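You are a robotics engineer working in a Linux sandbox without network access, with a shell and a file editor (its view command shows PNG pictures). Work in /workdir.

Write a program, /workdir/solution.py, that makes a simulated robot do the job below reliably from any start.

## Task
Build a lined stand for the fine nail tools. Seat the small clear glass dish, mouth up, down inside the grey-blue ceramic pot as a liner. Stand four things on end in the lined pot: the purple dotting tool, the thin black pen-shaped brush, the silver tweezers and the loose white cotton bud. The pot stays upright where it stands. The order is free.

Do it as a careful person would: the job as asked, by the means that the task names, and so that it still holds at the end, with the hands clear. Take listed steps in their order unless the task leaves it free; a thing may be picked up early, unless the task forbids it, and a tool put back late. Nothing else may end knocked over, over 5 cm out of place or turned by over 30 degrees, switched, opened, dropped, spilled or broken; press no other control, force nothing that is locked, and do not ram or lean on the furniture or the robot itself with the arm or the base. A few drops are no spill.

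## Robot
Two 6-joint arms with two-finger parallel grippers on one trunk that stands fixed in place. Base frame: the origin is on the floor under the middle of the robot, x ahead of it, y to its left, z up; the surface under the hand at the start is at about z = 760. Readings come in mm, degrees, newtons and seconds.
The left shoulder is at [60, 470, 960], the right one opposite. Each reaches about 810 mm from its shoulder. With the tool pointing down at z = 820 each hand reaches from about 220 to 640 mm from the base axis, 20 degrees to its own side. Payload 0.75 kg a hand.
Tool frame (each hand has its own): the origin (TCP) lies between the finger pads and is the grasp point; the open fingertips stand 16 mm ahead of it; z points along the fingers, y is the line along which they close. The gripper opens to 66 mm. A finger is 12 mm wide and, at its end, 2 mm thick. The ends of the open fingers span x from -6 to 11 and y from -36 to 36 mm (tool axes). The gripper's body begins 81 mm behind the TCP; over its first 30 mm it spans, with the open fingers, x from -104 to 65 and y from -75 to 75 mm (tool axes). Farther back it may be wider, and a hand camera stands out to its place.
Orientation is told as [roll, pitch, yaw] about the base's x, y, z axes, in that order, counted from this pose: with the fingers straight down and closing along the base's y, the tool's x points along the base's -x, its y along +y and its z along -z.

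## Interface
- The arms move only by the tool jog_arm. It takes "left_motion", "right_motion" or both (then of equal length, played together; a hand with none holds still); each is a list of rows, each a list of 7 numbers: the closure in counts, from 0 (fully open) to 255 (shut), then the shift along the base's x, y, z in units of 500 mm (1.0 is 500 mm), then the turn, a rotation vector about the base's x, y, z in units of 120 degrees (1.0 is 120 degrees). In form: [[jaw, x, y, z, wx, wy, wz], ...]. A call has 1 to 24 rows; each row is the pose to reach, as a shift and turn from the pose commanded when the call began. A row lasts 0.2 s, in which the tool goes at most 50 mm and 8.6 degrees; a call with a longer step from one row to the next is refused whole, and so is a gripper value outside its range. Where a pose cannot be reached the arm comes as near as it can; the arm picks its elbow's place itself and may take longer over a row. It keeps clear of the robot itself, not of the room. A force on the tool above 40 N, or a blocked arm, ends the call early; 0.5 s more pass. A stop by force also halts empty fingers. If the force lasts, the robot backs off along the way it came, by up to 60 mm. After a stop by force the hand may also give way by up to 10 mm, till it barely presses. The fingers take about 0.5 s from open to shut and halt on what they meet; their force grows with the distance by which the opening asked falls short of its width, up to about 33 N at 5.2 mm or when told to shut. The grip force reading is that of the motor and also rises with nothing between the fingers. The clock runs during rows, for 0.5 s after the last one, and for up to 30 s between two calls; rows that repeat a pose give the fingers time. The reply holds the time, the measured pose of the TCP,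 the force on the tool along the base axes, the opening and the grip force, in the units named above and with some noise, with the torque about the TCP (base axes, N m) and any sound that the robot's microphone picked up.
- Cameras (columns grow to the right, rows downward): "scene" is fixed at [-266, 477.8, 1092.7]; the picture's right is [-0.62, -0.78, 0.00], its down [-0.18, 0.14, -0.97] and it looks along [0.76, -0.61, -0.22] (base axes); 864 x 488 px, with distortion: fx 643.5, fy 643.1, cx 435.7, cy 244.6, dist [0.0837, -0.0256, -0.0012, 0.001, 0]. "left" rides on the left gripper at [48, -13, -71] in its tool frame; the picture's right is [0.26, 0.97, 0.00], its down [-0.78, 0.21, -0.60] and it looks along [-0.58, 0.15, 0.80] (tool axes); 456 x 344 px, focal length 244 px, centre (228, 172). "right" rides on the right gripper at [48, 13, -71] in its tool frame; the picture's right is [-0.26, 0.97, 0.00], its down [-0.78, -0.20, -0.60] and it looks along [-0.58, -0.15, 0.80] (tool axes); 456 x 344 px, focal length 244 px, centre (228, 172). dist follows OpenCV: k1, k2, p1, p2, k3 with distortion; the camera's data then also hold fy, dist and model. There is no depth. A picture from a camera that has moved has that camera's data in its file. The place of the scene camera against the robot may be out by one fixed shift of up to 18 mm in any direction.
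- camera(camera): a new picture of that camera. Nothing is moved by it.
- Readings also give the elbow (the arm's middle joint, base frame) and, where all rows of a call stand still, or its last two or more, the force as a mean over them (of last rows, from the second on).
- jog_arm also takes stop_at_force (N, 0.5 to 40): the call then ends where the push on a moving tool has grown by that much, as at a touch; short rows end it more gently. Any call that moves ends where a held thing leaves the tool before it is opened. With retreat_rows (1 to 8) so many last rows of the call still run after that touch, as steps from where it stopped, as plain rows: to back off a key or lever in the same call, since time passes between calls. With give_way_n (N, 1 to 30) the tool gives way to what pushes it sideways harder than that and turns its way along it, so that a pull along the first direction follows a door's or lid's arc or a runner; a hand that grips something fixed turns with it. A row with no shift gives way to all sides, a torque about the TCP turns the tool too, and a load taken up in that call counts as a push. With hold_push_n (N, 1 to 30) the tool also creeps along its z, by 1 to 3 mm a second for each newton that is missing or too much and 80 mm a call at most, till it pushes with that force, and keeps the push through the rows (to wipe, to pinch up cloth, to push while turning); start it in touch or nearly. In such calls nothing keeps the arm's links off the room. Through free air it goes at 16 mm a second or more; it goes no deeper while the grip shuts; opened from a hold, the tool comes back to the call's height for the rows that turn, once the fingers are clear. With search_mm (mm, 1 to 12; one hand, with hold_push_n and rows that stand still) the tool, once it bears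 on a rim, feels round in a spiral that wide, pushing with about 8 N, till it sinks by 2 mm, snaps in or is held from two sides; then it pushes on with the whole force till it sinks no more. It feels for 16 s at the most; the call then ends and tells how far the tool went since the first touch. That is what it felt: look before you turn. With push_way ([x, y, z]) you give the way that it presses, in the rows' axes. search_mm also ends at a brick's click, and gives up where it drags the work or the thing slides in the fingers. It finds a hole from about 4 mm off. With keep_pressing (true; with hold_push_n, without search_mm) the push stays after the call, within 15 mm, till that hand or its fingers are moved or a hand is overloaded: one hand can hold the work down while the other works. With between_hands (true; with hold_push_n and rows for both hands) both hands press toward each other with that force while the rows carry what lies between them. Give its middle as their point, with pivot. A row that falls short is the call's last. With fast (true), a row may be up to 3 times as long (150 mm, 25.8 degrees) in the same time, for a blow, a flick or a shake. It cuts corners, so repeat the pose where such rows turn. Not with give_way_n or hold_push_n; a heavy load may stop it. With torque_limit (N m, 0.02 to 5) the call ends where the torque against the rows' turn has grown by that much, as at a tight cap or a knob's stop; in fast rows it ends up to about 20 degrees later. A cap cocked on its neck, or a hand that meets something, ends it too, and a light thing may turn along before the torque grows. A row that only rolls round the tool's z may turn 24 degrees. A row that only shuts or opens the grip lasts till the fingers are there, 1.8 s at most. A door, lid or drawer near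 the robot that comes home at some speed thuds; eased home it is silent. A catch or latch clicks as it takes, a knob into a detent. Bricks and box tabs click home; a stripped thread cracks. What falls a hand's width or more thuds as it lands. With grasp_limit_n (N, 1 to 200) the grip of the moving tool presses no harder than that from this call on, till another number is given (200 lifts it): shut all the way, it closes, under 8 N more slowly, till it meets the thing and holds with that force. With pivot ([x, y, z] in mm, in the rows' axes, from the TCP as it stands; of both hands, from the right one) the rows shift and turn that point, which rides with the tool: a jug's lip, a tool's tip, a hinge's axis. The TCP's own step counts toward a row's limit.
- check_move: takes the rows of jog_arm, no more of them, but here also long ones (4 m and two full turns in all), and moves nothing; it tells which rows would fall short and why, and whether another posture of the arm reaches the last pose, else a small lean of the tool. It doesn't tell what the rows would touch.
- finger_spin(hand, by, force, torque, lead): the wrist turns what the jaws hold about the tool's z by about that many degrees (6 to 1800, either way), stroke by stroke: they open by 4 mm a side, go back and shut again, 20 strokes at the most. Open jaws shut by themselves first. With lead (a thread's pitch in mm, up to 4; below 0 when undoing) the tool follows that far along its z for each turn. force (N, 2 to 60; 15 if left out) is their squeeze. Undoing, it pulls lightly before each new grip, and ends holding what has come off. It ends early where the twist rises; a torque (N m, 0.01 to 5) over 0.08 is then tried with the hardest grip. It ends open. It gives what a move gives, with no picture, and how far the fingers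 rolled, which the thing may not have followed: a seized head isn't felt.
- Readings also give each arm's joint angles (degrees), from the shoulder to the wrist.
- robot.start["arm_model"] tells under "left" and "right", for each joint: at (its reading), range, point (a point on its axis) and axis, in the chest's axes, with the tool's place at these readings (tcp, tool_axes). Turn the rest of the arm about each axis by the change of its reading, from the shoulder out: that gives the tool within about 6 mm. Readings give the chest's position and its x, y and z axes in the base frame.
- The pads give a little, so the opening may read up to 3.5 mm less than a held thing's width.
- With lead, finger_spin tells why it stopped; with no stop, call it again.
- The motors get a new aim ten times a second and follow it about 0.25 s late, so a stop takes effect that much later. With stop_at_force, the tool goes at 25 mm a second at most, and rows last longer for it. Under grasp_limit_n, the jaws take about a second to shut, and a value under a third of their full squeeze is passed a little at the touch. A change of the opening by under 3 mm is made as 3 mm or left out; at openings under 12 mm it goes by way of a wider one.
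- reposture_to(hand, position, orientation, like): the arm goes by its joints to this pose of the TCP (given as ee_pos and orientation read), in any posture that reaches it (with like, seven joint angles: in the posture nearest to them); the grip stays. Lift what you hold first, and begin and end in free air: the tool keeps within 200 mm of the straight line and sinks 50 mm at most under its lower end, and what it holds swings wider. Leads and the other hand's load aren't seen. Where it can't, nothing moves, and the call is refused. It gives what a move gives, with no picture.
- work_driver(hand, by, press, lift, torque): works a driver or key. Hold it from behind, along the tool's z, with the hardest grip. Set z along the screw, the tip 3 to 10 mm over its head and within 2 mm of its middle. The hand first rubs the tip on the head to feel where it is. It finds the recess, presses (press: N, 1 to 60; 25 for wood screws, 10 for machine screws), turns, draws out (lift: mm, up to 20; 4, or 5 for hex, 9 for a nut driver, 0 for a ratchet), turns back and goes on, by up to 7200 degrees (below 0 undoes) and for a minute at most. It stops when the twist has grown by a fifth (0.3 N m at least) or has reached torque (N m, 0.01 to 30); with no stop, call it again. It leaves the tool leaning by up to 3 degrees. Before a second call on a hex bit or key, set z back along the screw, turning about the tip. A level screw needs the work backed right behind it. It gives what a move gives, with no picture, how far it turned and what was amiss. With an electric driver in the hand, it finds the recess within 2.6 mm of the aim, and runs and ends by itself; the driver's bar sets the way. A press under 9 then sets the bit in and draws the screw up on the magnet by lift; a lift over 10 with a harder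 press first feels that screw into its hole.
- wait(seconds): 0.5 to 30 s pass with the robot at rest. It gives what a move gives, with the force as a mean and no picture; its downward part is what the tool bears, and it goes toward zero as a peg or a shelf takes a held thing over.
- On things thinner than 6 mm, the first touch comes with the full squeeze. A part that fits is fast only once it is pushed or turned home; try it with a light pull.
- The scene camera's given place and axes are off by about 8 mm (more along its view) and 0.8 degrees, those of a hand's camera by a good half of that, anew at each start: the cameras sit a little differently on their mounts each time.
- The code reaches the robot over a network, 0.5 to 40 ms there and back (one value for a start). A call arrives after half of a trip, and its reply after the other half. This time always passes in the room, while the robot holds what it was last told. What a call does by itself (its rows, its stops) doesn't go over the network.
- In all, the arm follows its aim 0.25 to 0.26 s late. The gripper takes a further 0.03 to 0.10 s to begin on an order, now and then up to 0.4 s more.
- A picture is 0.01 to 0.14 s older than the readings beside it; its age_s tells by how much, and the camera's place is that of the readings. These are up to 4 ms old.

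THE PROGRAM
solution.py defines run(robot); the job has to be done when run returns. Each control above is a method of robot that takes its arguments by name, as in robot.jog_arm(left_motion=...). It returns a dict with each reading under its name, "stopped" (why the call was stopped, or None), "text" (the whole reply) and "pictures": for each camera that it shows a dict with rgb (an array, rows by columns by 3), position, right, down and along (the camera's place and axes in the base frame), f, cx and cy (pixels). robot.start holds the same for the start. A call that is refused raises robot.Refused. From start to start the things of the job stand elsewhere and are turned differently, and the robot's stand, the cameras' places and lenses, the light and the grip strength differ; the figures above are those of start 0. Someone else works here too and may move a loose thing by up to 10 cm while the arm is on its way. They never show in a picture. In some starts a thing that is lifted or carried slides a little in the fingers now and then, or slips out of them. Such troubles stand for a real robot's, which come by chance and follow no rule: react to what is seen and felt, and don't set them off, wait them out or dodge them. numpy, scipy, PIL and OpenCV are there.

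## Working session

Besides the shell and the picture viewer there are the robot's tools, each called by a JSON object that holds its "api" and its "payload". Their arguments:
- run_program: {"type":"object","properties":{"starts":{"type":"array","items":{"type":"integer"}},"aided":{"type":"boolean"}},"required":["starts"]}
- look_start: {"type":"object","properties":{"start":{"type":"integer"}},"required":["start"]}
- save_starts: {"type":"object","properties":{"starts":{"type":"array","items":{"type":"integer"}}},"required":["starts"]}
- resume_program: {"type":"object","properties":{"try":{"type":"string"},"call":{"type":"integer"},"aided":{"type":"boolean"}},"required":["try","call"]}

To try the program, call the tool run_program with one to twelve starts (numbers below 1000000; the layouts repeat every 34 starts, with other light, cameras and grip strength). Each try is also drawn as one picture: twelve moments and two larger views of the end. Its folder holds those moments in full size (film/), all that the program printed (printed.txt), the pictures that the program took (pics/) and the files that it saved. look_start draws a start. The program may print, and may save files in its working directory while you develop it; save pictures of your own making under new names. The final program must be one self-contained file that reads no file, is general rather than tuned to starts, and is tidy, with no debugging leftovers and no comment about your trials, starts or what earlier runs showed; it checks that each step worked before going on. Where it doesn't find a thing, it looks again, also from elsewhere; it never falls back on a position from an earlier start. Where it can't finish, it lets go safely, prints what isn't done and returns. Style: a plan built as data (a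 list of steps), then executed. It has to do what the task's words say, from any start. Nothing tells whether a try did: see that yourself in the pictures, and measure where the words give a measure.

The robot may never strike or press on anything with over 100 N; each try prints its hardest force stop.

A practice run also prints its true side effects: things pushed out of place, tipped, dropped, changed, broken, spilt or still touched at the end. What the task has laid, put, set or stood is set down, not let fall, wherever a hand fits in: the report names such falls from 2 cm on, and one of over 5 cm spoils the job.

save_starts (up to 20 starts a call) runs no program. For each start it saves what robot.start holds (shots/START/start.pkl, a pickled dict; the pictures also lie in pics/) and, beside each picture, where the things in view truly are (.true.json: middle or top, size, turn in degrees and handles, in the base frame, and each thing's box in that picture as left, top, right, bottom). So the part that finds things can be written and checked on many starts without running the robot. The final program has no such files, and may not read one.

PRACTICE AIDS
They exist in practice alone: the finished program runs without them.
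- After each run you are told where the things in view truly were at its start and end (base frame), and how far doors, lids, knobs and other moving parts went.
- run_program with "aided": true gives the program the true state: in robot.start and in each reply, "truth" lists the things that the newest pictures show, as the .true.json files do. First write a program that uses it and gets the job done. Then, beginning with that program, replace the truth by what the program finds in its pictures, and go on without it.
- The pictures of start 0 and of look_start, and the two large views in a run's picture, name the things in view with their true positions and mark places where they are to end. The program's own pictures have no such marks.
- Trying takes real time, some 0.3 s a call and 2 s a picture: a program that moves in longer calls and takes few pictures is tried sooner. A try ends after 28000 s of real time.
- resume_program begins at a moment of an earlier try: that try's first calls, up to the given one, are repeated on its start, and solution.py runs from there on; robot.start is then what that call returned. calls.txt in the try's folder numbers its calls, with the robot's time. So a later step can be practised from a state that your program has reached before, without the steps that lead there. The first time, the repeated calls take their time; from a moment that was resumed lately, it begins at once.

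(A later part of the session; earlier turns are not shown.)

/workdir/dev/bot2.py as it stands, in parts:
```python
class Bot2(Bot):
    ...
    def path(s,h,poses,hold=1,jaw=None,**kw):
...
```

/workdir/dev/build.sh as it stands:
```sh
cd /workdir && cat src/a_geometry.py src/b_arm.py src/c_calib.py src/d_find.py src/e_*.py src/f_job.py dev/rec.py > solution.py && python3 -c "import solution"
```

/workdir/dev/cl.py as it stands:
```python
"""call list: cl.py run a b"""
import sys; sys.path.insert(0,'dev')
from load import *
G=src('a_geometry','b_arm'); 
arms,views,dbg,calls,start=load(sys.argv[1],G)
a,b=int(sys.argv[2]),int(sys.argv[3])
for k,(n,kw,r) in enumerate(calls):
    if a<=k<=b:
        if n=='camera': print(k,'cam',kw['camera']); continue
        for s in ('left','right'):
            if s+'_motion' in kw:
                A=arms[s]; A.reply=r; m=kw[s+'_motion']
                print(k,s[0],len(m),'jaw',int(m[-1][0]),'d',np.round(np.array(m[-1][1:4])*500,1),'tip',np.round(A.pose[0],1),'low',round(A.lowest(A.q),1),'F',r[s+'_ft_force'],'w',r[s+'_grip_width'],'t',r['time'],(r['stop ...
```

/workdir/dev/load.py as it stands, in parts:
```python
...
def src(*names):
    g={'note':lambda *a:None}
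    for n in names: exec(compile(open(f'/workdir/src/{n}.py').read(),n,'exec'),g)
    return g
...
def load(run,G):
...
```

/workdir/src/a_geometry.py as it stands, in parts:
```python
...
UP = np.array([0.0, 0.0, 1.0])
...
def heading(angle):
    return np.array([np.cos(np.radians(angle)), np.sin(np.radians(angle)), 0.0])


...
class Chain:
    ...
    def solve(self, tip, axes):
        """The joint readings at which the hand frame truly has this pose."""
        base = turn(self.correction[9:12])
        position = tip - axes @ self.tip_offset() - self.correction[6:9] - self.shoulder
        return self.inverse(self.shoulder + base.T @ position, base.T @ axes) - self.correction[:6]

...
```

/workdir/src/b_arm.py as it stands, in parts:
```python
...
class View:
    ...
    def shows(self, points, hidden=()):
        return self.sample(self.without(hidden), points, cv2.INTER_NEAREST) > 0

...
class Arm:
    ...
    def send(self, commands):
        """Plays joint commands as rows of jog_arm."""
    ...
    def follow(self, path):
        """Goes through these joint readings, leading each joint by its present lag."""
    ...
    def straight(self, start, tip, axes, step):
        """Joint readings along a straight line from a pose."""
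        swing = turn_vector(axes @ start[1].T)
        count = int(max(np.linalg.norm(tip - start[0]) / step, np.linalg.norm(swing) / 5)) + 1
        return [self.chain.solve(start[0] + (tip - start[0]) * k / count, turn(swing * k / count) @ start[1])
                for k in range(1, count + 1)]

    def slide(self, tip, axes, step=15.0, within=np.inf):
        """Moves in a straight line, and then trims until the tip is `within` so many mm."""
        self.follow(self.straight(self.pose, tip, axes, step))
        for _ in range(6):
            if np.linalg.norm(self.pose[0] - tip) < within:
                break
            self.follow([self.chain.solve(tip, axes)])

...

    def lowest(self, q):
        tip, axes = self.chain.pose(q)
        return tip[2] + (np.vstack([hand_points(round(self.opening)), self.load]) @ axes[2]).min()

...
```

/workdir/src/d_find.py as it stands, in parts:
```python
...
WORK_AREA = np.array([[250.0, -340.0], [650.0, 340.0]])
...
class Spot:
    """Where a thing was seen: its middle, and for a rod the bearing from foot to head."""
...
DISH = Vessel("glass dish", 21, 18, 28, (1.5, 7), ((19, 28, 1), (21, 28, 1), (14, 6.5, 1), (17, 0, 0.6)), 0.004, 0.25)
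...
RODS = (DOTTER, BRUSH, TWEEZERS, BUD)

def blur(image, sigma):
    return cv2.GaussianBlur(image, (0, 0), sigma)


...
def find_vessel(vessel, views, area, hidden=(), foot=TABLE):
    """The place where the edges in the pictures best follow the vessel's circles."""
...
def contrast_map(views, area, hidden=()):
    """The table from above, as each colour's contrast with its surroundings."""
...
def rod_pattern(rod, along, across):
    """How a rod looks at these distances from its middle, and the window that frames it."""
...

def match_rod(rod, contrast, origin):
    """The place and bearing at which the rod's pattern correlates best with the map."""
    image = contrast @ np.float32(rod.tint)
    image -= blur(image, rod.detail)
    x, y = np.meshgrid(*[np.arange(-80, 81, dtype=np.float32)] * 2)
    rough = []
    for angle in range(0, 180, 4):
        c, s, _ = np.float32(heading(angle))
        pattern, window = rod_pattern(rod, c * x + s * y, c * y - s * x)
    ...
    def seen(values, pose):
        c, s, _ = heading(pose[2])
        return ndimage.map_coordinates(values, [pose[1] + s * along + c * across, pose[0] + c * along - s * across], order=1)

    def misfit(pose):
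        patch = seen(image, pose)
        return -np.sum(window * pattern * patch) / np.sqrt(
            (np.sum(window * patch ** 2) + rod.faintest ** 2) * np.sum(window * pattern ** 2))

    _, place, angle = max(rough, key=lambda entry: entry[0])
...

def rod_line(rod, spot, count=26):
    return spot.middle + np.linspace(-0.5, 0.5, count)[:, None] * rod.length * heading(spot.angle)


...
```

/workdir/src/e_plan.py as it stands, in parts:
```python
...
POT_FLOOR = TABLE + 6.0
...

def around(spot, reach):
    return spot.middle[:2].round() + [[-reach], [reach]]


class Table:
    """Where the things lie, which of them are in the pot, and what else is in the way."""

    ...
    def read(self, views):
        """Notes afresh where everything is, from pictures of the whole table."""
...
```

{"api": "run_program", "payload": {"starts": [1,12,19,2], "aided": true}}

```text
start 1: the program ran to its end; ended at 468 s after 286 calls; force stops 0; side effects: none; picture: runs/008_start1/film.png
truly, at the start (base frame, mm): glass dish middle [377.0, 9.0, 774.0], turned 12.0 degrees; tool pot middle [440.0, 104.0, 795.0], turned 92.0 degrees; dotting tool middle [383.0, 157.0, 764.0], turned -90.0 degrees; clean-up brush middle [340.0, 168.0, 764.0], turned -90.0 degrees; decal tweezers middle [309.0, -152.0, 765.0], turned -98.0 degrees; cotton bud middle [340.0, 10.0, 762.0], turned 0.0 degrees; tweezers arm middle [314.0, -146.0, 764.0], turned to -0.0 degrees (shut 0.0, open 4.0); practice nail on the grey stand middle [533.0, 215.0, 778.0], turned -78.0 degrees; practice nail on the white stand middle [540.0, 270.0, 778.0], turned -95.0 degrees; polish brush cap middle [555.0, -155.0, 798.0], turned -115.0 degrees; silver stamping polish middle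 [555.0, -65.0, 785.0], turned -80.0 degrees; polish brush cap middle [565.0, -215.0, 798.0], turned -101.0 degrees; blue stamping polish middle [555.0, -155.0, 783.0], turned -115.0 degrees; practice nail on the black stand middle [600.0, 275.0, 778.0], turned -104.0 degrees; practice nail on the pink stand middle [550.0, 355.0, 777.0], turned -86.0 degrees; polish brush cap middle [625.0, -160.0, 798.0], turned -87.0 degrees
truly, at the end (base frame, mm): tool pot middle [440.0, 103.0, 795.0], turned 90.0 degrees; dotting tool middle [454.0, 102.0, 831.0], turned -7.0 degrees; clean-up brush middle [460.0, 95.0, 828.0], turned 43.0 degrees; cotton bud middle [455.0, 94.0, 808.0], turned -21.0 degrees; polish brush cap middle [570.0, -280.0, 798.0], turned -59.0 degrees; practice nail on the white stand middle [540.0, 270.0, 778.0], turned -95.0 degrees; polish brush cap middle [565.0, -215.0, 798.0], turned -101.0 degrees; gel polish bottle middle [570.0, -280.0, 783.0], turned -59.0 degrees; practice nail on the grey stand middle [533.0, 215.0, 778.0], turned -78.0 degrees; tweezers arm middle [457.0, 106.0, 817.0], turned to -0.0 degrees (shut 0.0, open 4.0); white stamping polish middle [565.0, -215.0, 783.0], turned -101.0 degrees; practice nail on the purple stand middle [622.0, 418.0, 777.0], turned -98.0 degrees; polish brush cap middle [555.0, -155.0, 798.0], turned -115.0 degrees; practice nail on the black stand middle [600.0, 275.0, 778.0], turned -104.0 degrees; polish brush cap middle [635.0, -220.0, 798.0], turned -73.0 degrees; blue stamping polish middle [555.0, -155.0, 783.0], turned -115.0 degrees
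truly, parts that move: tweezers arm turns from 0 (shut) to 4 (open) degrees: -0 at the start, -0 to 4.2 on the way, -0 at the end; jelly stamper head slides from 0 (shut) to 4 (open) mm: -0 at the start, -0 to -0 on the way, -0 at the end; sticky roll turns from 0 (shut) to 360 (open) degrees: -0 at the start, -0 to -0 on the way, -0 at the end
Trouble: the fingers did not close on the glass dish as they should
Done: the lined pot holds all four things.

start 12: the program ran to its end; ended at 562 s after 348 calls; force stops 0; side effects: none; picture: runs/008_start12/film.png
truly, at the start (base frame, mm): glass dish middle [486.0, -78.0, 774.0], turned -1.0 degrees; tool pot middle [513.0, 101.0, 795.0], turned 88.0 degrees; dotting tool middle [433.0, 107.0, 764.0], turned -90.0 degrees; clean-up brush middle [390.0, 118.0, 764.0], turned -90.0 degrees; decal tweezers middle [419.0, -67.0, 765.0], turned 88.0 degrees; cotton bud middle [390.0, -40.0, 762.0], turned 0.0 degrees; tweezers arm middle [414.0, -73.0, 764.0], turned to -0.0 degrees (shut 0.0, open 4.0); polish brush cap middle [605.0, -205.0, 798.0], turned -115.0 degrees; silver stamping polish middle [605.0, -115.0, 785.0], turned -80.0 degrees; blue stamping polish middle [605.0, -205.0, 783.0], turned -115.0 degrees; polish brush cap middle [615.0, -265.0, 798.0], turned -101.0 degrees; white stamping polish middle [615.0, -265.0, 783.0], turned -101.0 degrees; polish brush cap middle [675.0, -210.0, 798.0], turned -87.0 degrees; polish brush cap middle [620.0, -330.0, 798.0], turned -59.0 degrees; practice nail on the grey stand middle [583.0, 165.0, 778.0], turned -78.0 degrees; black stamping polish middle [675.0, -210.0, 783.0], turned -87.0 degrees
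truly, at the end (base frame, mm): tool pot middle [513.0, 101.0, 795.0], turned 88.0 degrees; dotting tool middle [527.0, 96.0, 831.0], turned 1.0 degrees; clean-up brush middle [535.0, 94.0, 831.0], turned 8.0 degrees; decal tweezers middle [530.0, 100.0, 821.0], turned 1.0 degrees; polish brush cap middle [620.0, -330.0, 798.0], turned -59.0 degrees; practice nail on the yellow stand middle [605.0, 365.0, 777.0], turned -68.0 degrees; gel polish bottle middle [620.0, -330.0, 783.0], turned -59.0 degrees; practice nail on the pink stand middle [600.0, 305.0, 777.0], turned -86.0 degrees; polish brush cap middle [605.0, -205.0, 798.0], turned -115.0 degrees; white stamping polish middle [615.0, -265.0, 783.0], turned -101.0 degrees; practice nail on the white stand middle [590.0, 220.0, 778.0], turned -95.0 degrees
truly, parts that move: tweezers arm turns from 0 (shut) to 4 (open) degrees: -0 at the start, -0 to 4.2 on the way, -0 at the end; jelly stamper head slides from 0 (shut) to 4 (open) mm: -0 at the start, -0 to -0 on the way, -0 at the end; dispenser lid turns from 0 (shut) to 125 (open) degrees: 0 at the start, 0 to 0 on the way, 0 at the end; sticky roll turns from 0 (shut) to 360 (open) degrees: -0 at the start, -0 to -0 on the way, -0 at the end
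Trouble: the fingers did not close on the glass dish as they should
Trouble: the fingers did not close on the tweezers as they should
Done: the lined pot holds all four things.

start 19: the program ran to its end; ended at 413 s after 255 calls; force stops 0; side effects: none; picture: runs/008_start19/film.png
truly, at the start (base frame, mm): glass dish middle [478.0, -191.0, 774.0], turned 121.0 degrees; tool pot middle [484.0, -18.0, 795.0], turned 34.0 degrees; dotting tool middle [433.0, 107.0, 764.0], turned -90.0 degrees; clean-up brush middle [390.0, 118.0, 764.0], turned -90.0 degrees; decal tweezers middle [376.0, -208.0, 765.0], turned -44.0 degrees; cotton bud middle [390.0, -40.0, 762.0], turned 0.0 degrees; tweezers arm middle [375.0, -200.0, 764.0], turned to -0.0 degrees (shut 0.0, open 4.0); polish brush cap middle [605.0, -205.0, 798.0], turned -115.0 degrees; polish brush cap middle [615.0, -265.0, 798.0], turned -101.0 degrees; silver stamping polish middle [605.0, -115.0, 785.0], turned -80.0 degrees; blue stamping polish middle [605.0, -205.0, 783.0], turned -115.0 degrees; white stamping polish middle [615.0, -265.0, 783.0], turned -101.0 degrees; polish brush cap middle [620.0, -330.0, 798.0], turned -59.0 degrees; polish brush cap middle [675.0, -210.0, 798.0], turned -87.0 degrees; practice nail on the grey stand middle [583.0, 165.0, 778.0], turned -78.0 degrees
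truly, at the end (base frame, mm): tool pot middle [484.0, -18.0, 795.0], turned 34.0 degrees; dotting tool middle [497.0, -10.0, 835.0], turned 12.0 degrees; clean-up brush middle [500.0, -34.0, 829.0], turned 26.0 degrees; decal tweezers middle [504.0, -16.0, 827.0], turned -4.0 degrees; polish brush cap middle [620.0, -330.0, 798.0], turned -59.0 degrees; practice nail on the yellow stand middle [605.0, 365.0, 777.0], turned -68.0 degrees; polish brush cap middle [615.0, -265.0, 798.0], turned -101.0 degrees; practice nail on the pink stand middle [600.0, 305.0, 777.0], turned -86.0 degrees; gel polish bottle middle [620.0, -330.0, 783.0], turned -59.0 degrees; polish brush cap middle [605.0, -205.0, 798.0], turned -115.0 degrees; white stamping polish middle [615.0, -265.0, 783.0], turned -101.0 degrees; practice nail on the white stand middle [590.0, 220.0, 778.0], turned -95.0 degrees
truly, parts that move: tweezers arm turns from 0 (shut) to 4 (open) degrees: -0 at the start, -0 to 4.2 on the way, -0 at the end; jelly stamper head slides from 0 (shut) to 4 (open) mm: -0 at the start, -0 to -0 on the way, -0 at the end
Done: the lined pot holds all four things.

start 2: the program ran to its end; ended at 429 s after 254 calls; force stops 0; side effects: none; picture: runs/008_start2/film.png
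truly, at the start (base frame, mm): glass dish middle [358.0, -10.0, 774.0], turned -23.0 degrees; tool pot middle [503.0, 107.0, 795.0], turned 96.0 degrees; dotting tool middle [433.0, 157.0, 764.0], turned -90.0 degrees; clean-up brush middle [390.0, 167.0, 764.0], turned -90.0 degrees; decal tweezers middle [491.0, -174.0, 765.0], turned -56.0 degrees; cotton bud middle [390.0, 10.0, 762.0], turned 0.0 degrees; tweezers arm middle [491.0, -166.0, 764.0], turned to -0.0 degrees (shut 0.0, open 4.0); polish brush cap middle [605.0, -155.0, 798.0], turned -115.0 degrees; silver stamping polish middle [605.0, -65.0, 785.0], turned -80.0 degrees; polish brush cap middle [615.0, -215.0, 798.0], turned -101.0 degrees; blue stamping polish middle [605.0, -155.0, 783.0], turned -115.0 degrees; white stamping polish middle [615.0, -215.0, 783.0], turned -101.0 degrees; practice nail on the grey stand middle [583.0, 215.0, 778.0], turned -78.0 degrees; polish brush cap middle [620.0, -280.0, 798.0], turned -59.0 degrees; polish brush cap middle [675.0, -160.0, 798.0], turned -87.0 degrees; practice nail on the white stand middle [590.0, 270.0, 778.0], turned -95.0 degrees
truly, at the end (base frame, mm): tool pot middle [503.0, 107.0, 795.0], turned 92.0 degrees; dotting tool middle [518.0, 116.0, 830.0], turned -42.0 degrees; clean-up brush middle [517.0, 106.0, 832.0], turned 36.0 degrees; decal tweezers middle [519.0, 112.0, 821.0], turned -143.0 degrees; polish brush cap middle [620.0, -280.0, 798.0], turned -59.0 degrees; practice nail on the white stand middle [590.0, 270.0, 778.0], turned -95.0 degrees; polish brush cap middle [615.0, -215.0, 798.0], turned -101.0 degrees; gel polish bottle middle [620.0, -280.0, 783.0], turned -59.0 degrees; practice nail on the grey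 stand middle [583.0, 215.0, 778.0], turned -78.0 degrees
truly, parts that move: tweezers arm turns from 0 (shut) to 4 (open) degrees: -0 at the start, -0 to 4.2 on the way, -0 at the end; jelly stamper head slides from 0 (shut) to 4 (open) mm: -0 at the start, -0 to -0 on the way, -0 at the end
Done: the lined pot holds all four things.
```

```bash
cd /workdir; for s in 1 12; do cat runs/008_start$s/log.txt | cut -c1-150; python3 dev/tl.py runs/008_start$s; done
```

```text
#63 pairs 108
#63 pot [433.8, 102.0, 795.0] 0.55
#63 glass dish [370.5, 7.4, 774.0] 0.47
#63 survey [('pot', 0.55), ('glass dish', 0.47), ('dotting tool', 0.94), ('brush', 0.87), ('cotton bud', 0.82), ('tweezers', 0.78)]
#63 plan glass dish left 0.00 True [0.0, 18.2, 19.0] [0.0, -0.14, -0.99] 16.00
#68 seen (0.53, np.float64(0.3))
#75 down [0.19, 0.03, -0.65] [-1.7, 1.5, -0.3]
#76 gripped 0.00 26.00
Trouble: the fingers did not close on the glass dish as they should
#80 plan glass dish left 0.00 True [0.0, 18.2, 19.0] [0.0, -0.14, -0.99] 16.00
#85 seen (0.39, np.float64(84.0))
#85 plan glass dish left 3.09 True [-9.1, 15.8, 19.0] [0.0, 0.14, -0.99] 16.00
#88 seen (0.45, np.float64(0.9))
#102 down [1.2, -2.5, 4.0] [-4.8, 6.9, 1.2]
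#103 gripped 3.50 32.80
#111 pot [0.33, 0.3, 0.0] 0.36
#126 in [-0.6, 0.1, 1.1] -25.23 3.50
#137 liner [-0.14, 0.11, 0.0] 0.60 [-3.5, -2.0, -15.0] 0.67
#137 plan cotton bud left 0.00 True [17.0, 0.0, 0.6] [0.1, 0.0, -0.99] 18
#141 seen (0.81, np.float64(0.5))
#149 down [-0.0, 1.4, 0.3] [-6.1, 8.0, -1.3]
#150 gripped 1.50 33.30
#159 pot [-0.12, 0.31, 0.0] 0.36
#163 held -60 [0.1, 0.0, -0.99] 0.00 31.65 1.00
#166 in [-1.3, 0.4, 1.2] 790.94 1.00
#171 stands 7.07
#173 plan tweezers right 2.03 True [3.0, 0.0, 1.1] [0.21, 0.0, -0.98] 23
#179 seen (0.77, np.float64(4.3))
#187 down [1.3, -0.0, 0.4] [0.5, 0.6, -0.1]
#188 gripped 1.00 33.30
#198 pot [0.2, 0.57, 0.0] 0.32
#202 held 30 [-0.3, 0.0, 1.5] 1.50 35.72 1.00
#204 in [0.9, -2.5, 0.1] 782.03 1.00
#209 stands 18.41
#210 plan brush left 0.74 True [13.5, 0.0, 1.9] [0.34, 0.0, -0.94] 21
#216 seen (0.84, np.float64(1.2))
#223 down [-0.21, 0.41, 0.03] [-3.7, 2.2, -0.9]
#224 gripped 7.00 33.10
#234 pot [-0.31, 0.36, 0.0] 0.27
#238 held 15 [1.5, 0.0, 1.6] 0.00 73.28 7.00
#240 in [0.7, 1.6, 0.9] 779.50 7.00
#245 stands 24.18
#247 plan dotting tool left 0.00 True [13.5, 0.0, 1.9] [0.34, 0.0, -0.94] 21
#252 seen (0.94, np.float64(1.0))
#261 down [-1.6, -0.1, 0.4] [-0.7, 0.9, -0.6]
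#262 gripped 7.00 32.50
#271 pot [0.68, -0.71, 0.0] 0.32
#275 held -15 [1.5, 0.0, 1.6] 0.00 80.27 7.00
#278 in [-0.03, 0.45, -0.11] 779.50 7.00
#283 stands 20.28
Done: the lined pot holds all four things.
tool pot 4:440,104,795/0
glass dish 4:377,9,774/0 71:391,-73,774/0 103:391,-76,775/1 105:389,-72,786/1 110:366,176,871/28 115:435,104,867/30 126:436,103,790/30 133:436,102,780/0
dotting tool 4:383,157,764/90 264:383,158,789/90 270:398,130,910/167 272:399,113,924/170 274:442,104,922/171 278:442,105,843/170 282:454,102,831/153
clean-up brush 4:340,168,764/90 226:341,166,790/90 233:397,101,900/161 235:406,84,922/170 237:445,98,923/170 240:448,99,843/170 244:460,96,827/146
decal tweezers 4:309,-152,765/2 188:313,-152,765/2 190:311,-152,792/2 197:411,77,899/76 199:414,85,915/78 201:451,108,916/79 204:451,104,837/81 208:456,99,820/55 240:457,101,820/56 278:460,101,824/64
cotton bud 4:340,10,762/90 152:339,9,785/90 158:429,152,895/168 160:430,142,899/170 162:450,102,898/171 166:449,101,829/170 170:457,99,808/160 208:456,96,808/160 244:455,94,808/158
stops []
#62 pairs 99
#62 pot [509.9, 101.0, 795.0] 0.53
#62 glass dish [483.3, -78.3, 774.0] 0.45
#62 survey [('pot', 0.53), ('glass dish', 0.45), ('dotting tool', 0.94), ('brush', 0.86), ('cotton bud', 0.83), ('tweezers', 0.76)]
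#62 plan glass dish right 0.00 False [-18.2, 0.0, 19.0] [0.0, -0.14, -0.99] 16.00
#66 seen (0.52, np.float64(0.5))
#77 down [-1.7, -0.2, -1.3] [-2.5, -1.7, 0.2]
#78 gripped 3.90 32.80
#81 put down [325.0, 0.0, 774.0] 90
#88 plan glass dish left 0.00 True [9.1, -15.8, 19.0] [0.0, -0.14, -0.99] 16.00
#95 seen (0.49, np.float64(90.5))
#95 plan glass dish left 0.00 True [0.0, 18.2, 19.0] [0.0, -0.14, -0.99] 16.00
#98 seen (0.49, np.float64(0.2))
#105 down [-0.8, 0.5, -3.5] [-3.0, 4.3, -1.4]
#106 gripped 0.00 24.50
Trouble: the fingers did not close on the glass dish as they should
#110 plan glass dish left 0.00 True [0.0, 18.2, 19.0] [0.0, -0.14, -0.99] 16.00
#115 seen (0.53, np.float64(65.1))
#115 plan glass dish left 0.00 True [0.0, 18.2, 19.0] [0.0, -0.14, -0.99] 16.00
#118 seen (0.54, np.float64(83.7))
#118 plan glass dish left 4.00 True [17.6, -4.7, 19.0] [0.0, -0.14, -0.99] 16.00
#121 seen (0.42, np.float64(84.7))
#121 plan glass dish left 0.00 True [0.0, 18.2, 19.0] [0.0, -0.14, -0.99] 16.00
#124 seen (0.48, np.float64(0.5))
#132 down [0.8, -1.1, 0.6] [-6.7, 10.1, -0.8]
#133 gripped 3.60 33.20
#142 pot [-0.14, 0.02, 0.0] 0.36
#159 in [-0.15, 0.98, 0.69] -25.23 3.60
#171 liner [-0.66, 0.43, 0.0] 0.54 [-1.0, -4.6, -15.0] 0.57
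#171 plan cotton bud left 1.00 True [-17.0, 0.0, 0.6] [0.1, 0.0, -0.99] 18
#175 seen (0.82, np.float64(0.3))
#183 down [0.6, -0.1, 1.6] [-1.0, 4.7, 8.1]
#184 gripped 0.80 32.90
#193 pot [-0.1, -0.32, 0.0] 0.33
#197 held -60 [-2.1, 0.0, 1.4] 1.50 25.70 0.80
#200 in [-0.9, 1.7, -0.8] 793.19 0.80
#205 stands 5.62
#206 plan tweezers left 3.27 True [3.0, 0.0, 1.9] [0.34, 0.0, -0.94] 23
#212 seen (0.85, np.float64(0.9))
#220 down [1.9, -0.8, 2.3] [-15.9, 20.7, 3.0]
#221 gripped 0.00 25.80
Trouble: the fingers did not close on the tweezers as they should
#225 plan tweezers left 3.38 True [3.0, 0.0, 1.9] [0.34, 0.0, -0.94] 23
#230 seen (0.86, np.float64(4.3))
#244 down [2.5, -0.7, 3.0] [-1.1, 2.0, 1.6]
#245 gripped 0.80 32.90
#254 pot [-0.17, -0.01, 0.0] 0.30
#258 held 0 [-0.5, 0.0, 1.4] 1.50 50.96 0.80
#262 in [-1.6, -0.6, 2.1] 779.50 0.80
#267 stands 12.19
#269 plan brush left 0.00 True [13.5, 0.0, 1.9] [0.34, 0.0, -0.94] 21
#274 seen (0.85, np.float64(1.0))
#283 down [0.6, -0.4, 1.6] [5.5, -2.3, 7.2]
#284 gripped 6.90 33.40
#293 pot [0.25, 0.04, 0.0] 0.26
#297 held 15 [1.2, 0.0, 2.6] 0.00 60.66 6.90
#303 in [-0.7, -2.0, 8.7] 779.50 6.90
#308 stands 22.71
#310 plan dotting tool left 0.00 True [13.5, 0.0, 1.9] [0.34, 0.0, -0.94] 21
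#315 seen (0.94, np.float64(0.7))
#323 down [4.6, -1.4, 2.2] [3.7, -2.0, 4.0]
#324 gripped 6.90 33.00
#333 pot [-0.18, -0.44, 0.0] 0.31
#337 held 0 [1.5, 0.0, 1.6] 0.00 56.89 6.90
#339 in [0.1, -2.5, 2.1] 779.50 6.90
#344 stands 16.48
Done: the lined pot holds all four things.
tool pot 3:513,101,795/0
glass dish 3:486,-78,774/0 78:483,-77,775/1 80:485,-76,797/1 94:328,0,774/0 101:309,63,774/0 133:311,62,775/1 135:309,64,797/1 141:442,155,871/28 150:514,96,872/30 159:512,98,793/30 167:512,98,780/0
dotting tool 3:433,107,764/90 324:435,107,764/90 326:428,111,780/90 332:474,97,930/168 334:477,97,928/170 336:516,101,921/169 339:519,97,847/170 343:527,96,831/156
clean-up brush 3:390,118,764/90 286:389,119,784/90 292:482,78,925/169 294:480,81,920/170 296:521,91,931/170 303:522,90,853/170 307:535,92,832/157 343:535,94,831/155
decal tweezers 3:419,-67,765/2 229:422,-68,765/2 245:421,-70,764/3 247:417,-66,773/2 253:482,102,926/75 255:485,100,922/77 257:527,101,915/77 262:525,100,837/79 266:530,97,821/57 339:530,100,821/58
cotton bud 3:390,-40,762/90 186:385,-36,773/92 192:502,148,899/168 194:505,136,902/171 196:525,93,901/170 200:524,99,829/171 204:531,99,808/161 339:531,101,808/161
stops []
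```

View /workdir/runs/008_start12/film.png

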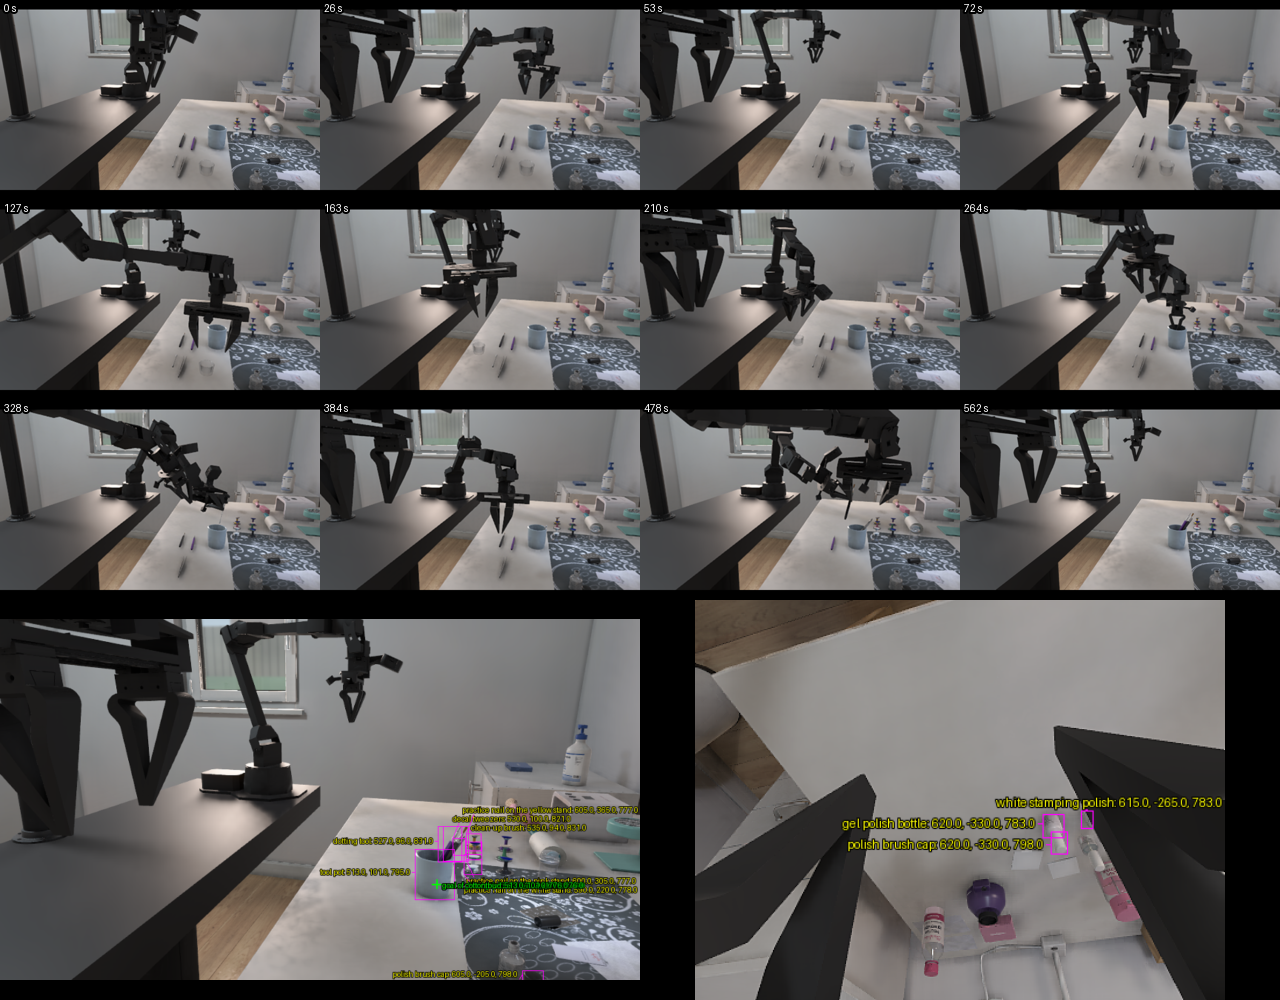

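```bash
cd /workdir && R=runs/008_start12; python3 dev/cl.py $R 213 222 | cut -c1-130; python3 dev/cl.py $R 298 302| cut -c1-130; python3 dev/cl.py $R 317 324| cut -c1-130; python3 dev/cl.py runs/008_start1 90 102| cut -c1-130; python3 dev/tl.py $R 101 117 120 215 222 246
```

```text
213 l 10 jaw 166 d [ 19.8  22.4 -88.6] tip [411.3 -57.6 791.3] low 789.3 F [4.7, -4.8, 4.1] w 22.5 t 362.3 
214 l 1 jaw 166 d [0. 0. 0.] tip [411.2 -57.5 790.9] low 788.9 F [3.1, -2.6, 3.5] w 22.5 t 363.0 
215 cam left
216 l 4 jaw 166 d [  5.7 -10.  -15.6] tip [415.  -65.1 770.8] low 768.9 F [-19.7, 24.4, 3.2] w 22.5 t 364.4 
217 l 5 jaw 166 d [ -2.5   3.9 -14.1] tip [414.  -63.5 763.8] low 761.9 F [3.7, -4.3, 9.0] w 22.1 t 366.0 
218 l 2 jaw 166 d [ 2.9 -3.3  1.1] tip [416.  -64.9 764.1] low 762.2 F [-18.7, 24.3, 10.3] w 23.0 t 366.9 
219 l 2 jaw 166 d [ 0.1 -0.9  7.4] tip [416.3 -65.2 764.1] low 762.2 F [-15.9, 20.7, 3.0] w 22.5 t 367.8 
220 l 3 jaw 255 d [0. 0. 0.] tip [417.4 -65.8 765.8] low 763.9 F [-13.3, 20.0, 9.7] w 0.0 t 369.1 
221 cam left
222 l 3 jaw 224 d [0. 0. 0.] tip [417.5 -65.9 766. ] low 764.1 F [-16.4, 20.8, 3.9] w 7.8 t 370.5 
298 l 2 jaw 255 d [ 0.2  0.5 -2.6] tip [522.8  91.8 922.1] low 910.8 F [-1.6, 1.3, 2.7] w 6.9 t 484.3 
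299 l 2 jaw 255 d [-1.1 -1.6 17.9] tip [522.6  91.8 922. ] low 910.6 F [5.8, -9.2, -4.0] w 6.9 t 485.2 
300 l 2 jaw 255 d [-0.7 -0.9  2.6] tip [522.2  92.5 921.9] low 910.6 F [-2.4, 4.8, -5.1] w 6.9 t 486.1 
301 l 2 jaw 255 d [-0.8 -1.   2. ] tip [521.9  91.9 922.9] low 911.2 F [8.2, -11.8, -4.7] w 6.9 t 487.1 
302 l 10 jaw 255 d [ -1.6   0.1 -82. ] tip [520.7  89.7 865. ] low 854.1 F [2.1, -1.1, 4.2] w 6.9 t 489.6 
317 l 1 jaw 173 d [0. 0. 0.] tip [421.7 124.  789.2] low 787.2 F [0.7, -2.4, 5.8] w 20.9 t 516.4 
318 cam left
319 l 3 jaw 173 d [ 11.1  -4.3 -15. ] tip [428.2 122.3 771.8] low 769.9 F [-12.5, 8.4, 4.2] w 20.9 t 517.6 
320 l 5 jaw 173 d [  0.2  -0.9 -11.1] tip [430.3 121.8 763.6] low 761.6 F [-12.6, 10.4, 11.8] w 21.4 t 519.1 
321 l 2 jaw 173 d [-1.  -0.1 -2.7] tip [430.7 121.5 763.4] low 761.5 F [-18.8, 15.4, 13.5] w 21.8 t 520.0 
322 l 2 jaw 173 d [0.4 0.1 6.2] tip [433.6 120.3 764. ] low 762.0 F [3.7, -2.0, 4.0] w 20.9 t 521.0 
323 l 3 jaw 255 d [0. 0. 0.] tip [433.1 120.2 763.9] low 761.9 F [-4.6, 4.1, 3.2] w 6.9 t 522.3 
324 cam left
90 l 1 jaw 193 d [0. 0. 0.] tip [373.6 -55.  794.2] low 793.3 F [10.8, -19.0, -1.1] w 15.8 t 170.1 
91 cam left
92 l 2 jaw 193 d [ 1.6 -6.5 11.2] tip [374.8 -61.9 796.9] low 795.4 F [19.5, -32.6, -3.4] w 15.8 t 171.1 
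93 l 2 jaw 193 d [ -0.5   0.8 -21.3] tip [375.6 -63.6 793.8] low 792.3 F [9.4, -15.3, 2.1] w 15.8 t 172.0 
94 l 2 jaw 193 d [-1.3  2.3 -6. ] tip [374.9 -62.2 794.3] low 792.9 F [-9.9, 16.7, 2.2] w 15.8 t 172.9 
95 l 2 jaw 193 d [ -2.6   4.5 -10.2] tip [373.  -58.7 786.2] low 785.0 F [1.6, -3.2, 4.5] w 15.8 t 173.8 
96 l 2 jaw 193 d [ 3.3 -5.6 19. ] tip [372.5 -59.3 785.4] low 784.2 F [-7.9, 13.7, -5.4] w 15.8 t 174.7 
97 l 2 jaw 193 d [ 1.7 -0.6  2.3] tip [374.2 -59.8 786.6] low 785.4 F [-1.1, 3.6, -3.2] w 15.8 t 175.6 
98 l 2 jaw 193 d [ 0.2 -0.4  1.4] tip [374.8 -61.  787.3] low 786.0 F [10.3, -17.0, -3.1] w 15.8 t 176.5 
99 l 5 jaw 193 d [ -1.    5.2 -25.8] tip [374.8 -60.8 782. ] low 780.7 F [5.8, -10.8, 4.6] w 15.8 t 178.0 
100 l 2 jaw 193 d [ 1.8 -3.1  0.2] tip [375.6 -61.  780.8] low 779.4 F [-10.3, 16.6, 2.6] w 15.8 t 178.9 
101 l 2 jaw 193 d [-0.3 -0.8  7.3] tip [375.9 -62.7 783. ] low 781.6 F [-4.8, 6.9, 1.2] w 15.8 t 179.9 
102 l 3 jaw 255 d [0. 0. 0.] tip [376.2 -62.5 782.9] low 782.4 F [-3.9, 4.9, -0.1] w 3.5 t 181.2 
[101, 117, 120, 215]
```

View /workdir/dev/m0.png

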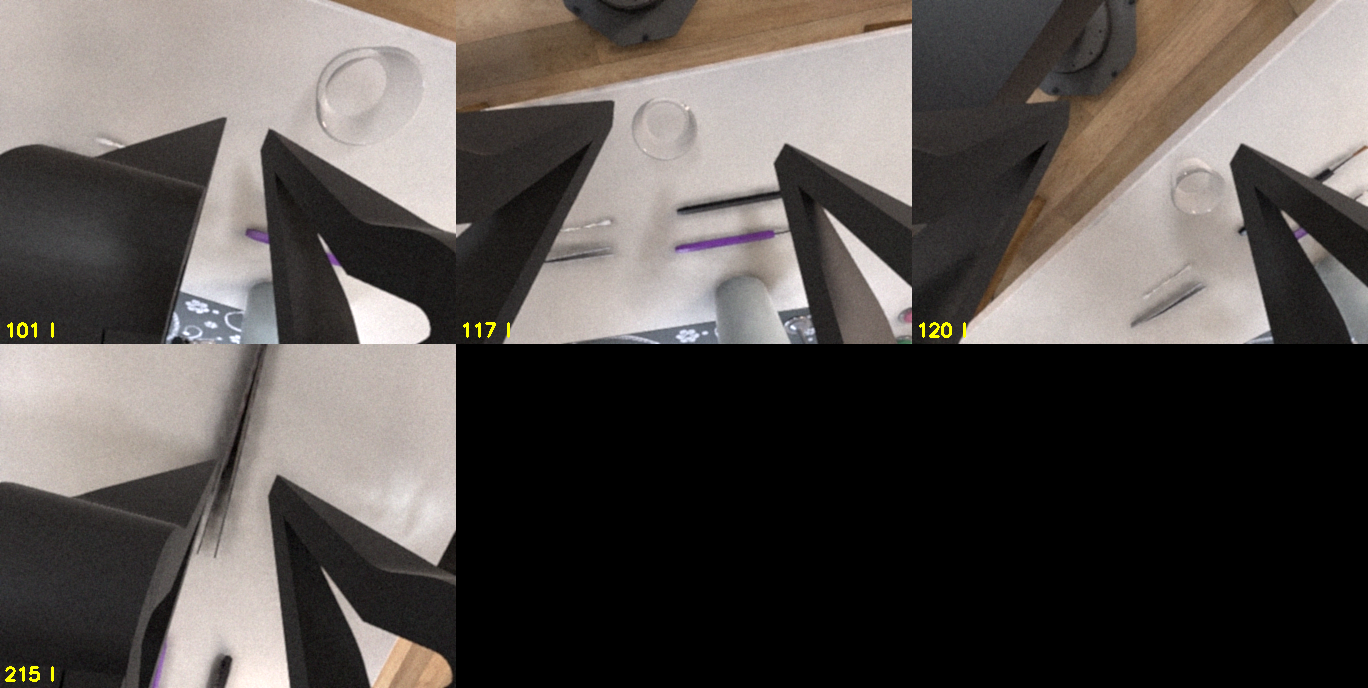

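```bash
cd /workdir && R=runs/008_start12; python3 dev/cl.py $R 231 247 | cut -c1-130; python3 dev/tl.py $R 221 233 245 247 185 186 184; for s in 19 2; do grep -E 'down|gripped|held| in |stands|liner|seen' runs/008_start$s/log.txt | cut -c1-90 | cut -d' ' -f2- | tr '\n' ';'; echo; done
```

```text
231 l 9 jaw 166 d [  7.8   7.1 -78.5] tip [416.4 -65.3 796.6] low 794.7 F [3.1, -4.7, 4.6] w 23.1 t 392.8 
232 l 1 jaw 166 d [0. 0. 0.] tip [416.3 -65.1 796.2] low 794.3 F [3.4, -3.6, 5.9] w 23.1 t 393.5 
233 cam left
234 l 4 jaw 166 d [  0.6  -0.2 -24.8] tip [415.2 -64.2 771. ] low 769.0 F [0.7, -1.9, 5.3] w 23.1 t 394.9 
235 l 2 jaw 166 d [ 2.7 -4.6  4.3] tip [416.5 -66.9 769.4] low 767.5 F [-18.5, 25.5, 2.8] w 23.1 t 395.8 
236 l 2 jaw 166 d [ 2.1 -3.  19.2] tip [417.5 -67.5 773.6] low 771.7 F [6.3, -7.6, -2.3] w 23.1 t 396.8 
237 l 2 jaw 166 d [-3.1  4.3 -7.1] tip [414.1 -64.6 767.6] low 765.6 F [15.5, -20.1, -2.0] w 23.1 t 397.7 
238 l 2 jaw 166 d [ 3.8 -2.8  7.4] tip [415.7 -65.  768. ] low 766.1 F [13.8, -15.3, -5.0] w 23.1 t 398.6 
239 l 2 jaw 166 d [ 0.8 -1.1  3.1] tip [416.1 -64.9 769.4] low 767.5 F [-7.5, 8.3, -6.0] w 23.1 t 399.6 
240 l 2 jaw 166 d [ 0.2 -0.3  1.6] tip [417.1 -66.2 773.8] low 771.8 F [-8.3, 9.9, -5.5] w 23.1 t 400.5 
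241 l 6 jaw 166 d [ -5.5   6.7 -34.6] tip [416.6 -64.3 764. ] low 762.1 F [7.2, -9.4, 6.6] w 23.2 t 402.2 
242 l 2 jaw 166 d [ 1.3 -4.4  1.1] tip [419.2 -65.6 763.9] low 761.9 F [-19.7, 25.8, 7.1] w 23.2 t 403.2 
243 l 2 jaw 166 d [ 0.8 -0.4  7.6] tip [419.1 -66.2 764.9] low 762.8 F [-1.1, 2.0, 1.6] w 23.1 t 404.1 
244 l 3 jaw 255 d [0. 0. 0.] tip [418.5 -67.5 765.8] low 763.9 F [8.1, -10.6, 2.8] w 0.8 t 405.4 
245 cam left
246 l 4 jaw 255 d [ 0.1 -0.9 36.9] tip [415.4 -63.7 775. ] low 773.2 F [6.1, -7.1, -8.1] w 1.0 t 406.9 
247 cam left
[184, 186, 221, 233, 245, 247]
seen (0.54, np.float64(0.4));down [0.6, 0.6, -1.3] [-12.0, -8.5, -0.8];gripped 4.00 25.00;in [-1.7, -1.1, 0.8] -25.23 3.80;liner [-0.4, -0.3, 0.0] 0.50 [4.8, 2.5, -15.0] 0.45;seen (0.79, np.float64(1.6));down [0.12, 0.61, 0.45] [2.2, 1.7, -0.2];gripped 1.10 25.10;held 60 [1.1, -0.0, -0.9] 0.00 45.57 1.10;in [1.2, -0.9, 6.5] 789.23 1.10;stands 10.12;seen (0.8, np.float64(5.4));down [0.31, -0.18, 0.34] [-1.3, -1.1, 2.3];gripped 1.10 24.70;held 0 [-2.2, 0.0, 2.9] -1.50 50.27 1.10;in [0.3, -0.2, -1.2] 782.73 1.10;stands 6.72;seen (0.81, np.float64(1.0));down [1.4, -0.3, 2.1] [-4.9, 5.2, 6.8];gripped 6.90 24.80;held 0 [-1.0, 0.0, 2.8] 0.00 62.12 6.90;in [-0.6, 1.5, 1.2] 779.50 6.90;stands 18.90;seen (0.94, np.float64(0.7));down [1.3, -0.6, 1.9] [-2.9, 4.7, 6.7];gripped 6.90 25.10;held -15 [-2.5, 0.0, 6.5] -1.50 66.01 6.30;in [1.1, 0.8, 0.9] 779.50 6.30;stands 23.58;
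seen (0.48, np.float64(0.7));down [0.38, 0.57, -0.12] [0.8, -0.6, -0.5];gripped 3.80 27.80;in [-1.5, 0.5, -0.7] -25.23 3.50;liner [-0.46, 0.9, 0.0] 0.54 [1.0, -4.4, -15.0] 0.68;seen (0.79, np.float64(0.5));down [0.42, 0.23, 0.25] [-6.5, 8.8, 0.8];gripped 1.10 27.60;held -60 [0.99, -0.0, 0.1] 0.00 35.32 1.10;in [-1.7, -0.4, -2.2] 789.87 1.10;stands 9.25;seen (0.75, np.float64(0.9));down [0.12, -0.72, 0.63] [3.9, 3.4, 0.9];gripped 0.50 28.80;held 30 [-3.2, 0.0, 5.2] -3.00 28.48 0.80;in [2.6, -2.6, 0.2] 780.31 0.80;stands 16.85;seen (0.81, np.float64(1.5));down [0.8, -1.7, 0.5] [2.8, -1.8, 1.8];gripped 7.00 27.60;held 15 [1.2, 0.0, 2.6] 0.00 60.97 7.00;in [-0.1, 1.9, -0.4] 779.50 7.00;stands 22.46;seen (0.94, np.float64(0.5));down [1.3, 1.2, -0.0] [-7.3, 5.3, -0.8];gripped 7.00 27.40;held 0 [4.4, 0.0, 2.6] 1.50 50.99 6.20;in [0.09, -0.39, -0.48] 779.50 6.20;stands 7.12;
```

View /workdir/dev/m0.png

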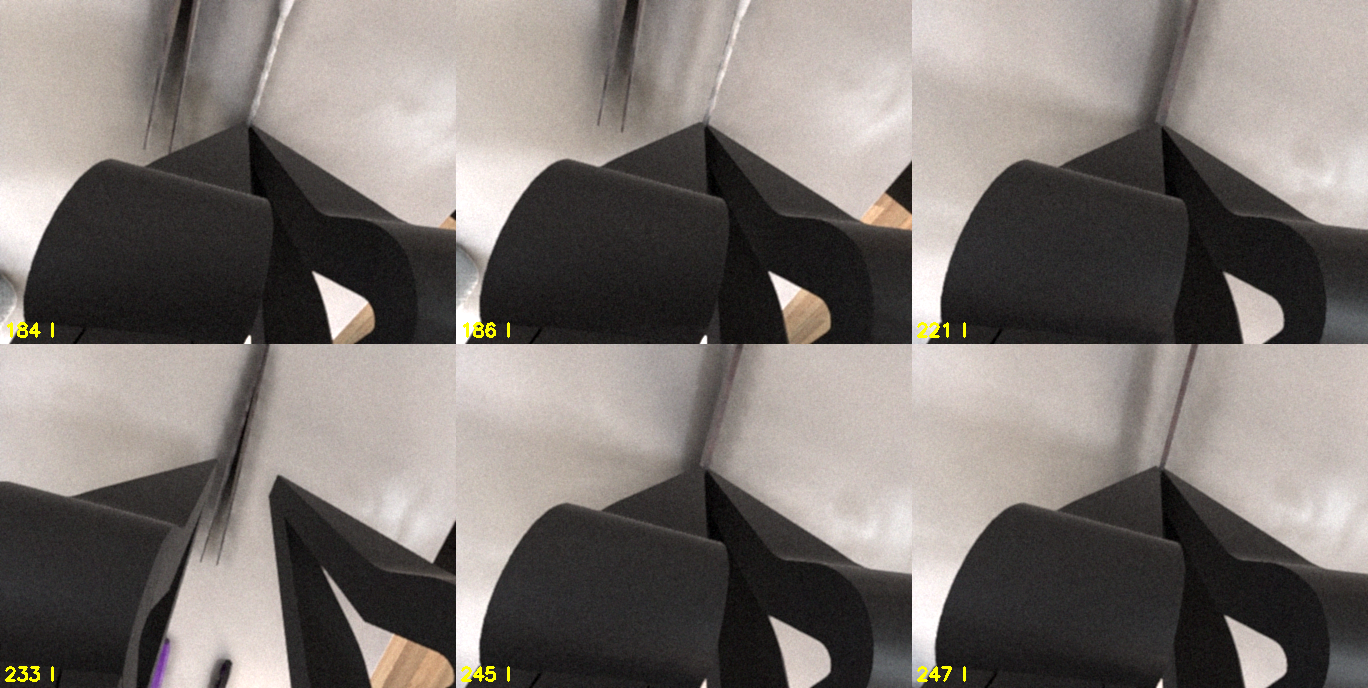

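```bash
cd /workdir && python3 - <<'E'
def sub(path,old,new,cnt=1):
    s=open(path).read(); assert old in s,(path,old[:60]); open(path,'w').write(s.replace(old,new,cnt))
B='src/b_arm.py'
s=open(B).read()
a=s.index('    def slide(self'); b=s.index('    def lowest(')
s=s[:a]+'''    def slide(self, tip, axes, step=15.0):
        self.follow(self.straight(self.pose, tip, axes, step))

    def lower(self, tip, axes, stages):
        """Comes straight down by these heights over the pose; each makes up for the last one's error."""
        for height in (*stages, 0):
            self.slide(tip + height * UP, axes, step=5.0)

    def touch_down(self, tip, axes):
        """Comes down until the hand or its load rests lightly on the table."""
        self.lower(tip - 2.5 * UP, axes, (18, 9))
        self.send([self.command + self.q - self.chain.solve(tip - 2.5 * UP, axes)])

'''+s[b:]
open(B,'w').write(s)
D='src/d_find.py'
sub(D,'''def rod_line(rod''','''def rod_presence(rod, spot, view):
    """How well the part that a picture from close by shows matches the rod at this spot."""
    along, across = np.meshgrid(np.arange(-80, 81, dtype=np.float32), np.arange(-20, 21, dtype=np.float32))
    pattern, window = rod_pattern(rod, along, across)
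    area = around(spot, 90)
    image = contrast_map([view], area) @ np.float32(rod.tint)
    image -= blur(image, rod.detail)
    scores = []
    for aside in np.arange(-4, 4.1, 0.5):
        points = spot.middle + along[..., None] * heading(spot.angle) + (across[..., None] + aside) * heading(spot.angle + 90)
        patch = ndimage.map_coordinates(image, [points[..., 1] - area[0, 1], points[..., 0] - area[0, 0]], order=1)
        scores.append(correlation(pattern, patch, window * view.shows(points), rod.faintest))
    return max(scores)


def rod_line(rod''')
sub(D,'''def match_rod(''','''def correlation(pattern, patch, window, faintest):
    return np.sum(window * pattern * patch) / np.sqrt(
        np.sum(window * (patch ** 2 + faintest ** 2)) * np.sum(window * pattern ** 2) + 1e-12)


def match_rod(''')
sub(D,'''        patch = seen(image, pose)
        return -np.sum(window * pattern * patch) / np.sqrt(
            (np.sum(window * patch ** 2) + rod.faintest ** 2) * np.sum(window * pattern ** 2))
''','''        return -correlation(pattern, seen(image, pose), window, rod.faintest)
''')
P='src/e_plan.py'
sub(P,'''def around(spot, reach):
    return spot.middle[:2].round() + [[-reach], [reach]]


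''','')
sub(D,'''def blur(image''','''def around(spot, reach):
    """The part of the work area within this reach of a spot."""
    return np.clip(np.clip(spot.middle[:2].round(), *WORK_AREA) + [[-reach], [reach]], *WORK_AREA)


def blur(image''')
E
cat > dev/hv.py <<'E'
import sys,time; sys.path.insert(0,'dev')
from load import *
G=src('a_geometry','b_arm','c_calib','d_find','e_plan','e_watch'); globals().update({k:v for k,v in G.items() if k[0]!='_'})
for run in sys.argv[1:]:
  arms,views,dbg,calls,start=load(run,G); V={v.k:v for v in views}; out=[]
  def before(k,n=1): return [v for v in views if v.k<=k][-n:]
  for kind,k,m in dbg['marks']:
    v=before(k)[0]
    if kind=='hover':
        sp=Spot(m['middle'],m['angle'],1)
        if m['thing']=='glass dish':
            s=find_vessel(DISH,[v],around(sp,8)); out.append(f"dish {s.score:.2f} {np.round(s.middle-sp.middle,1)[:2]}")
        else:
            rod=[r for r in RODS if r.name==m['thing']][0]
            neg=[rod_presence(rod,Spot(sp.middle+d*heading(sp.angle+90),sp.angle+a,1),v) for d,a in ((22,0),(-22,0),(12,15),(-12,-15),(0,25))]
            out.append(f"{rod.name[:3]} {rod_presence(rod,sp,v):.2f}/{max(neg):.2f}")
    if kind=='liner':
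        sp=Spot(m['middle'],0,1)
        null=[find_vessel(DISH,[v],around(sp,9),foot=POT_FLOOR).score for v in views[:20]]
        out.append(f"liner null all {find_vessel(DISH,views[:20],around(sp,9),foot=POT_FLOOR).score:.2f} single {max(null):.2f}")
  print(run[-7:],' | '.join(out))
E
python3 dev/hv.py runs/008_start*
```

```text
_start1 dish 0.04 [ 2.5 -8.2] | dish 0.51 [-0.9  0.5] | liner null all 0.18 single 0.38 | cot 0.77/0.18 | twe 0.71/0.25 | bru 0.76/0.20 | dot 0.92/0.22
start12 dish 0.46 [ 0.7 -0. ] | dish 0.03 [1. 5.] | dish 0.54 [0.8 0.1] | liner null all 0.14 single 0.32 | cot 0.82/0.40 | twe 0.74/0.20 | twe 0.72/0.21 | bru 0.80/0.22 | dot 0.92/0.23
start19 dish 0.51 [ 0.2 -0.1] | liner null all 0.08 single 0.15 | cot 0.75/0.14 | twe 0.66/0.24 | bru 0.73/0.19 | dot 0.93/0.22
_start2 dish 0.50 [0.3 0.2] | liner null all 0.18 single 0.35 | cot 0.74/0.13 | twe 0.69/0.33 | bru 0.76/0.25 | dot 0.92/0.21
```

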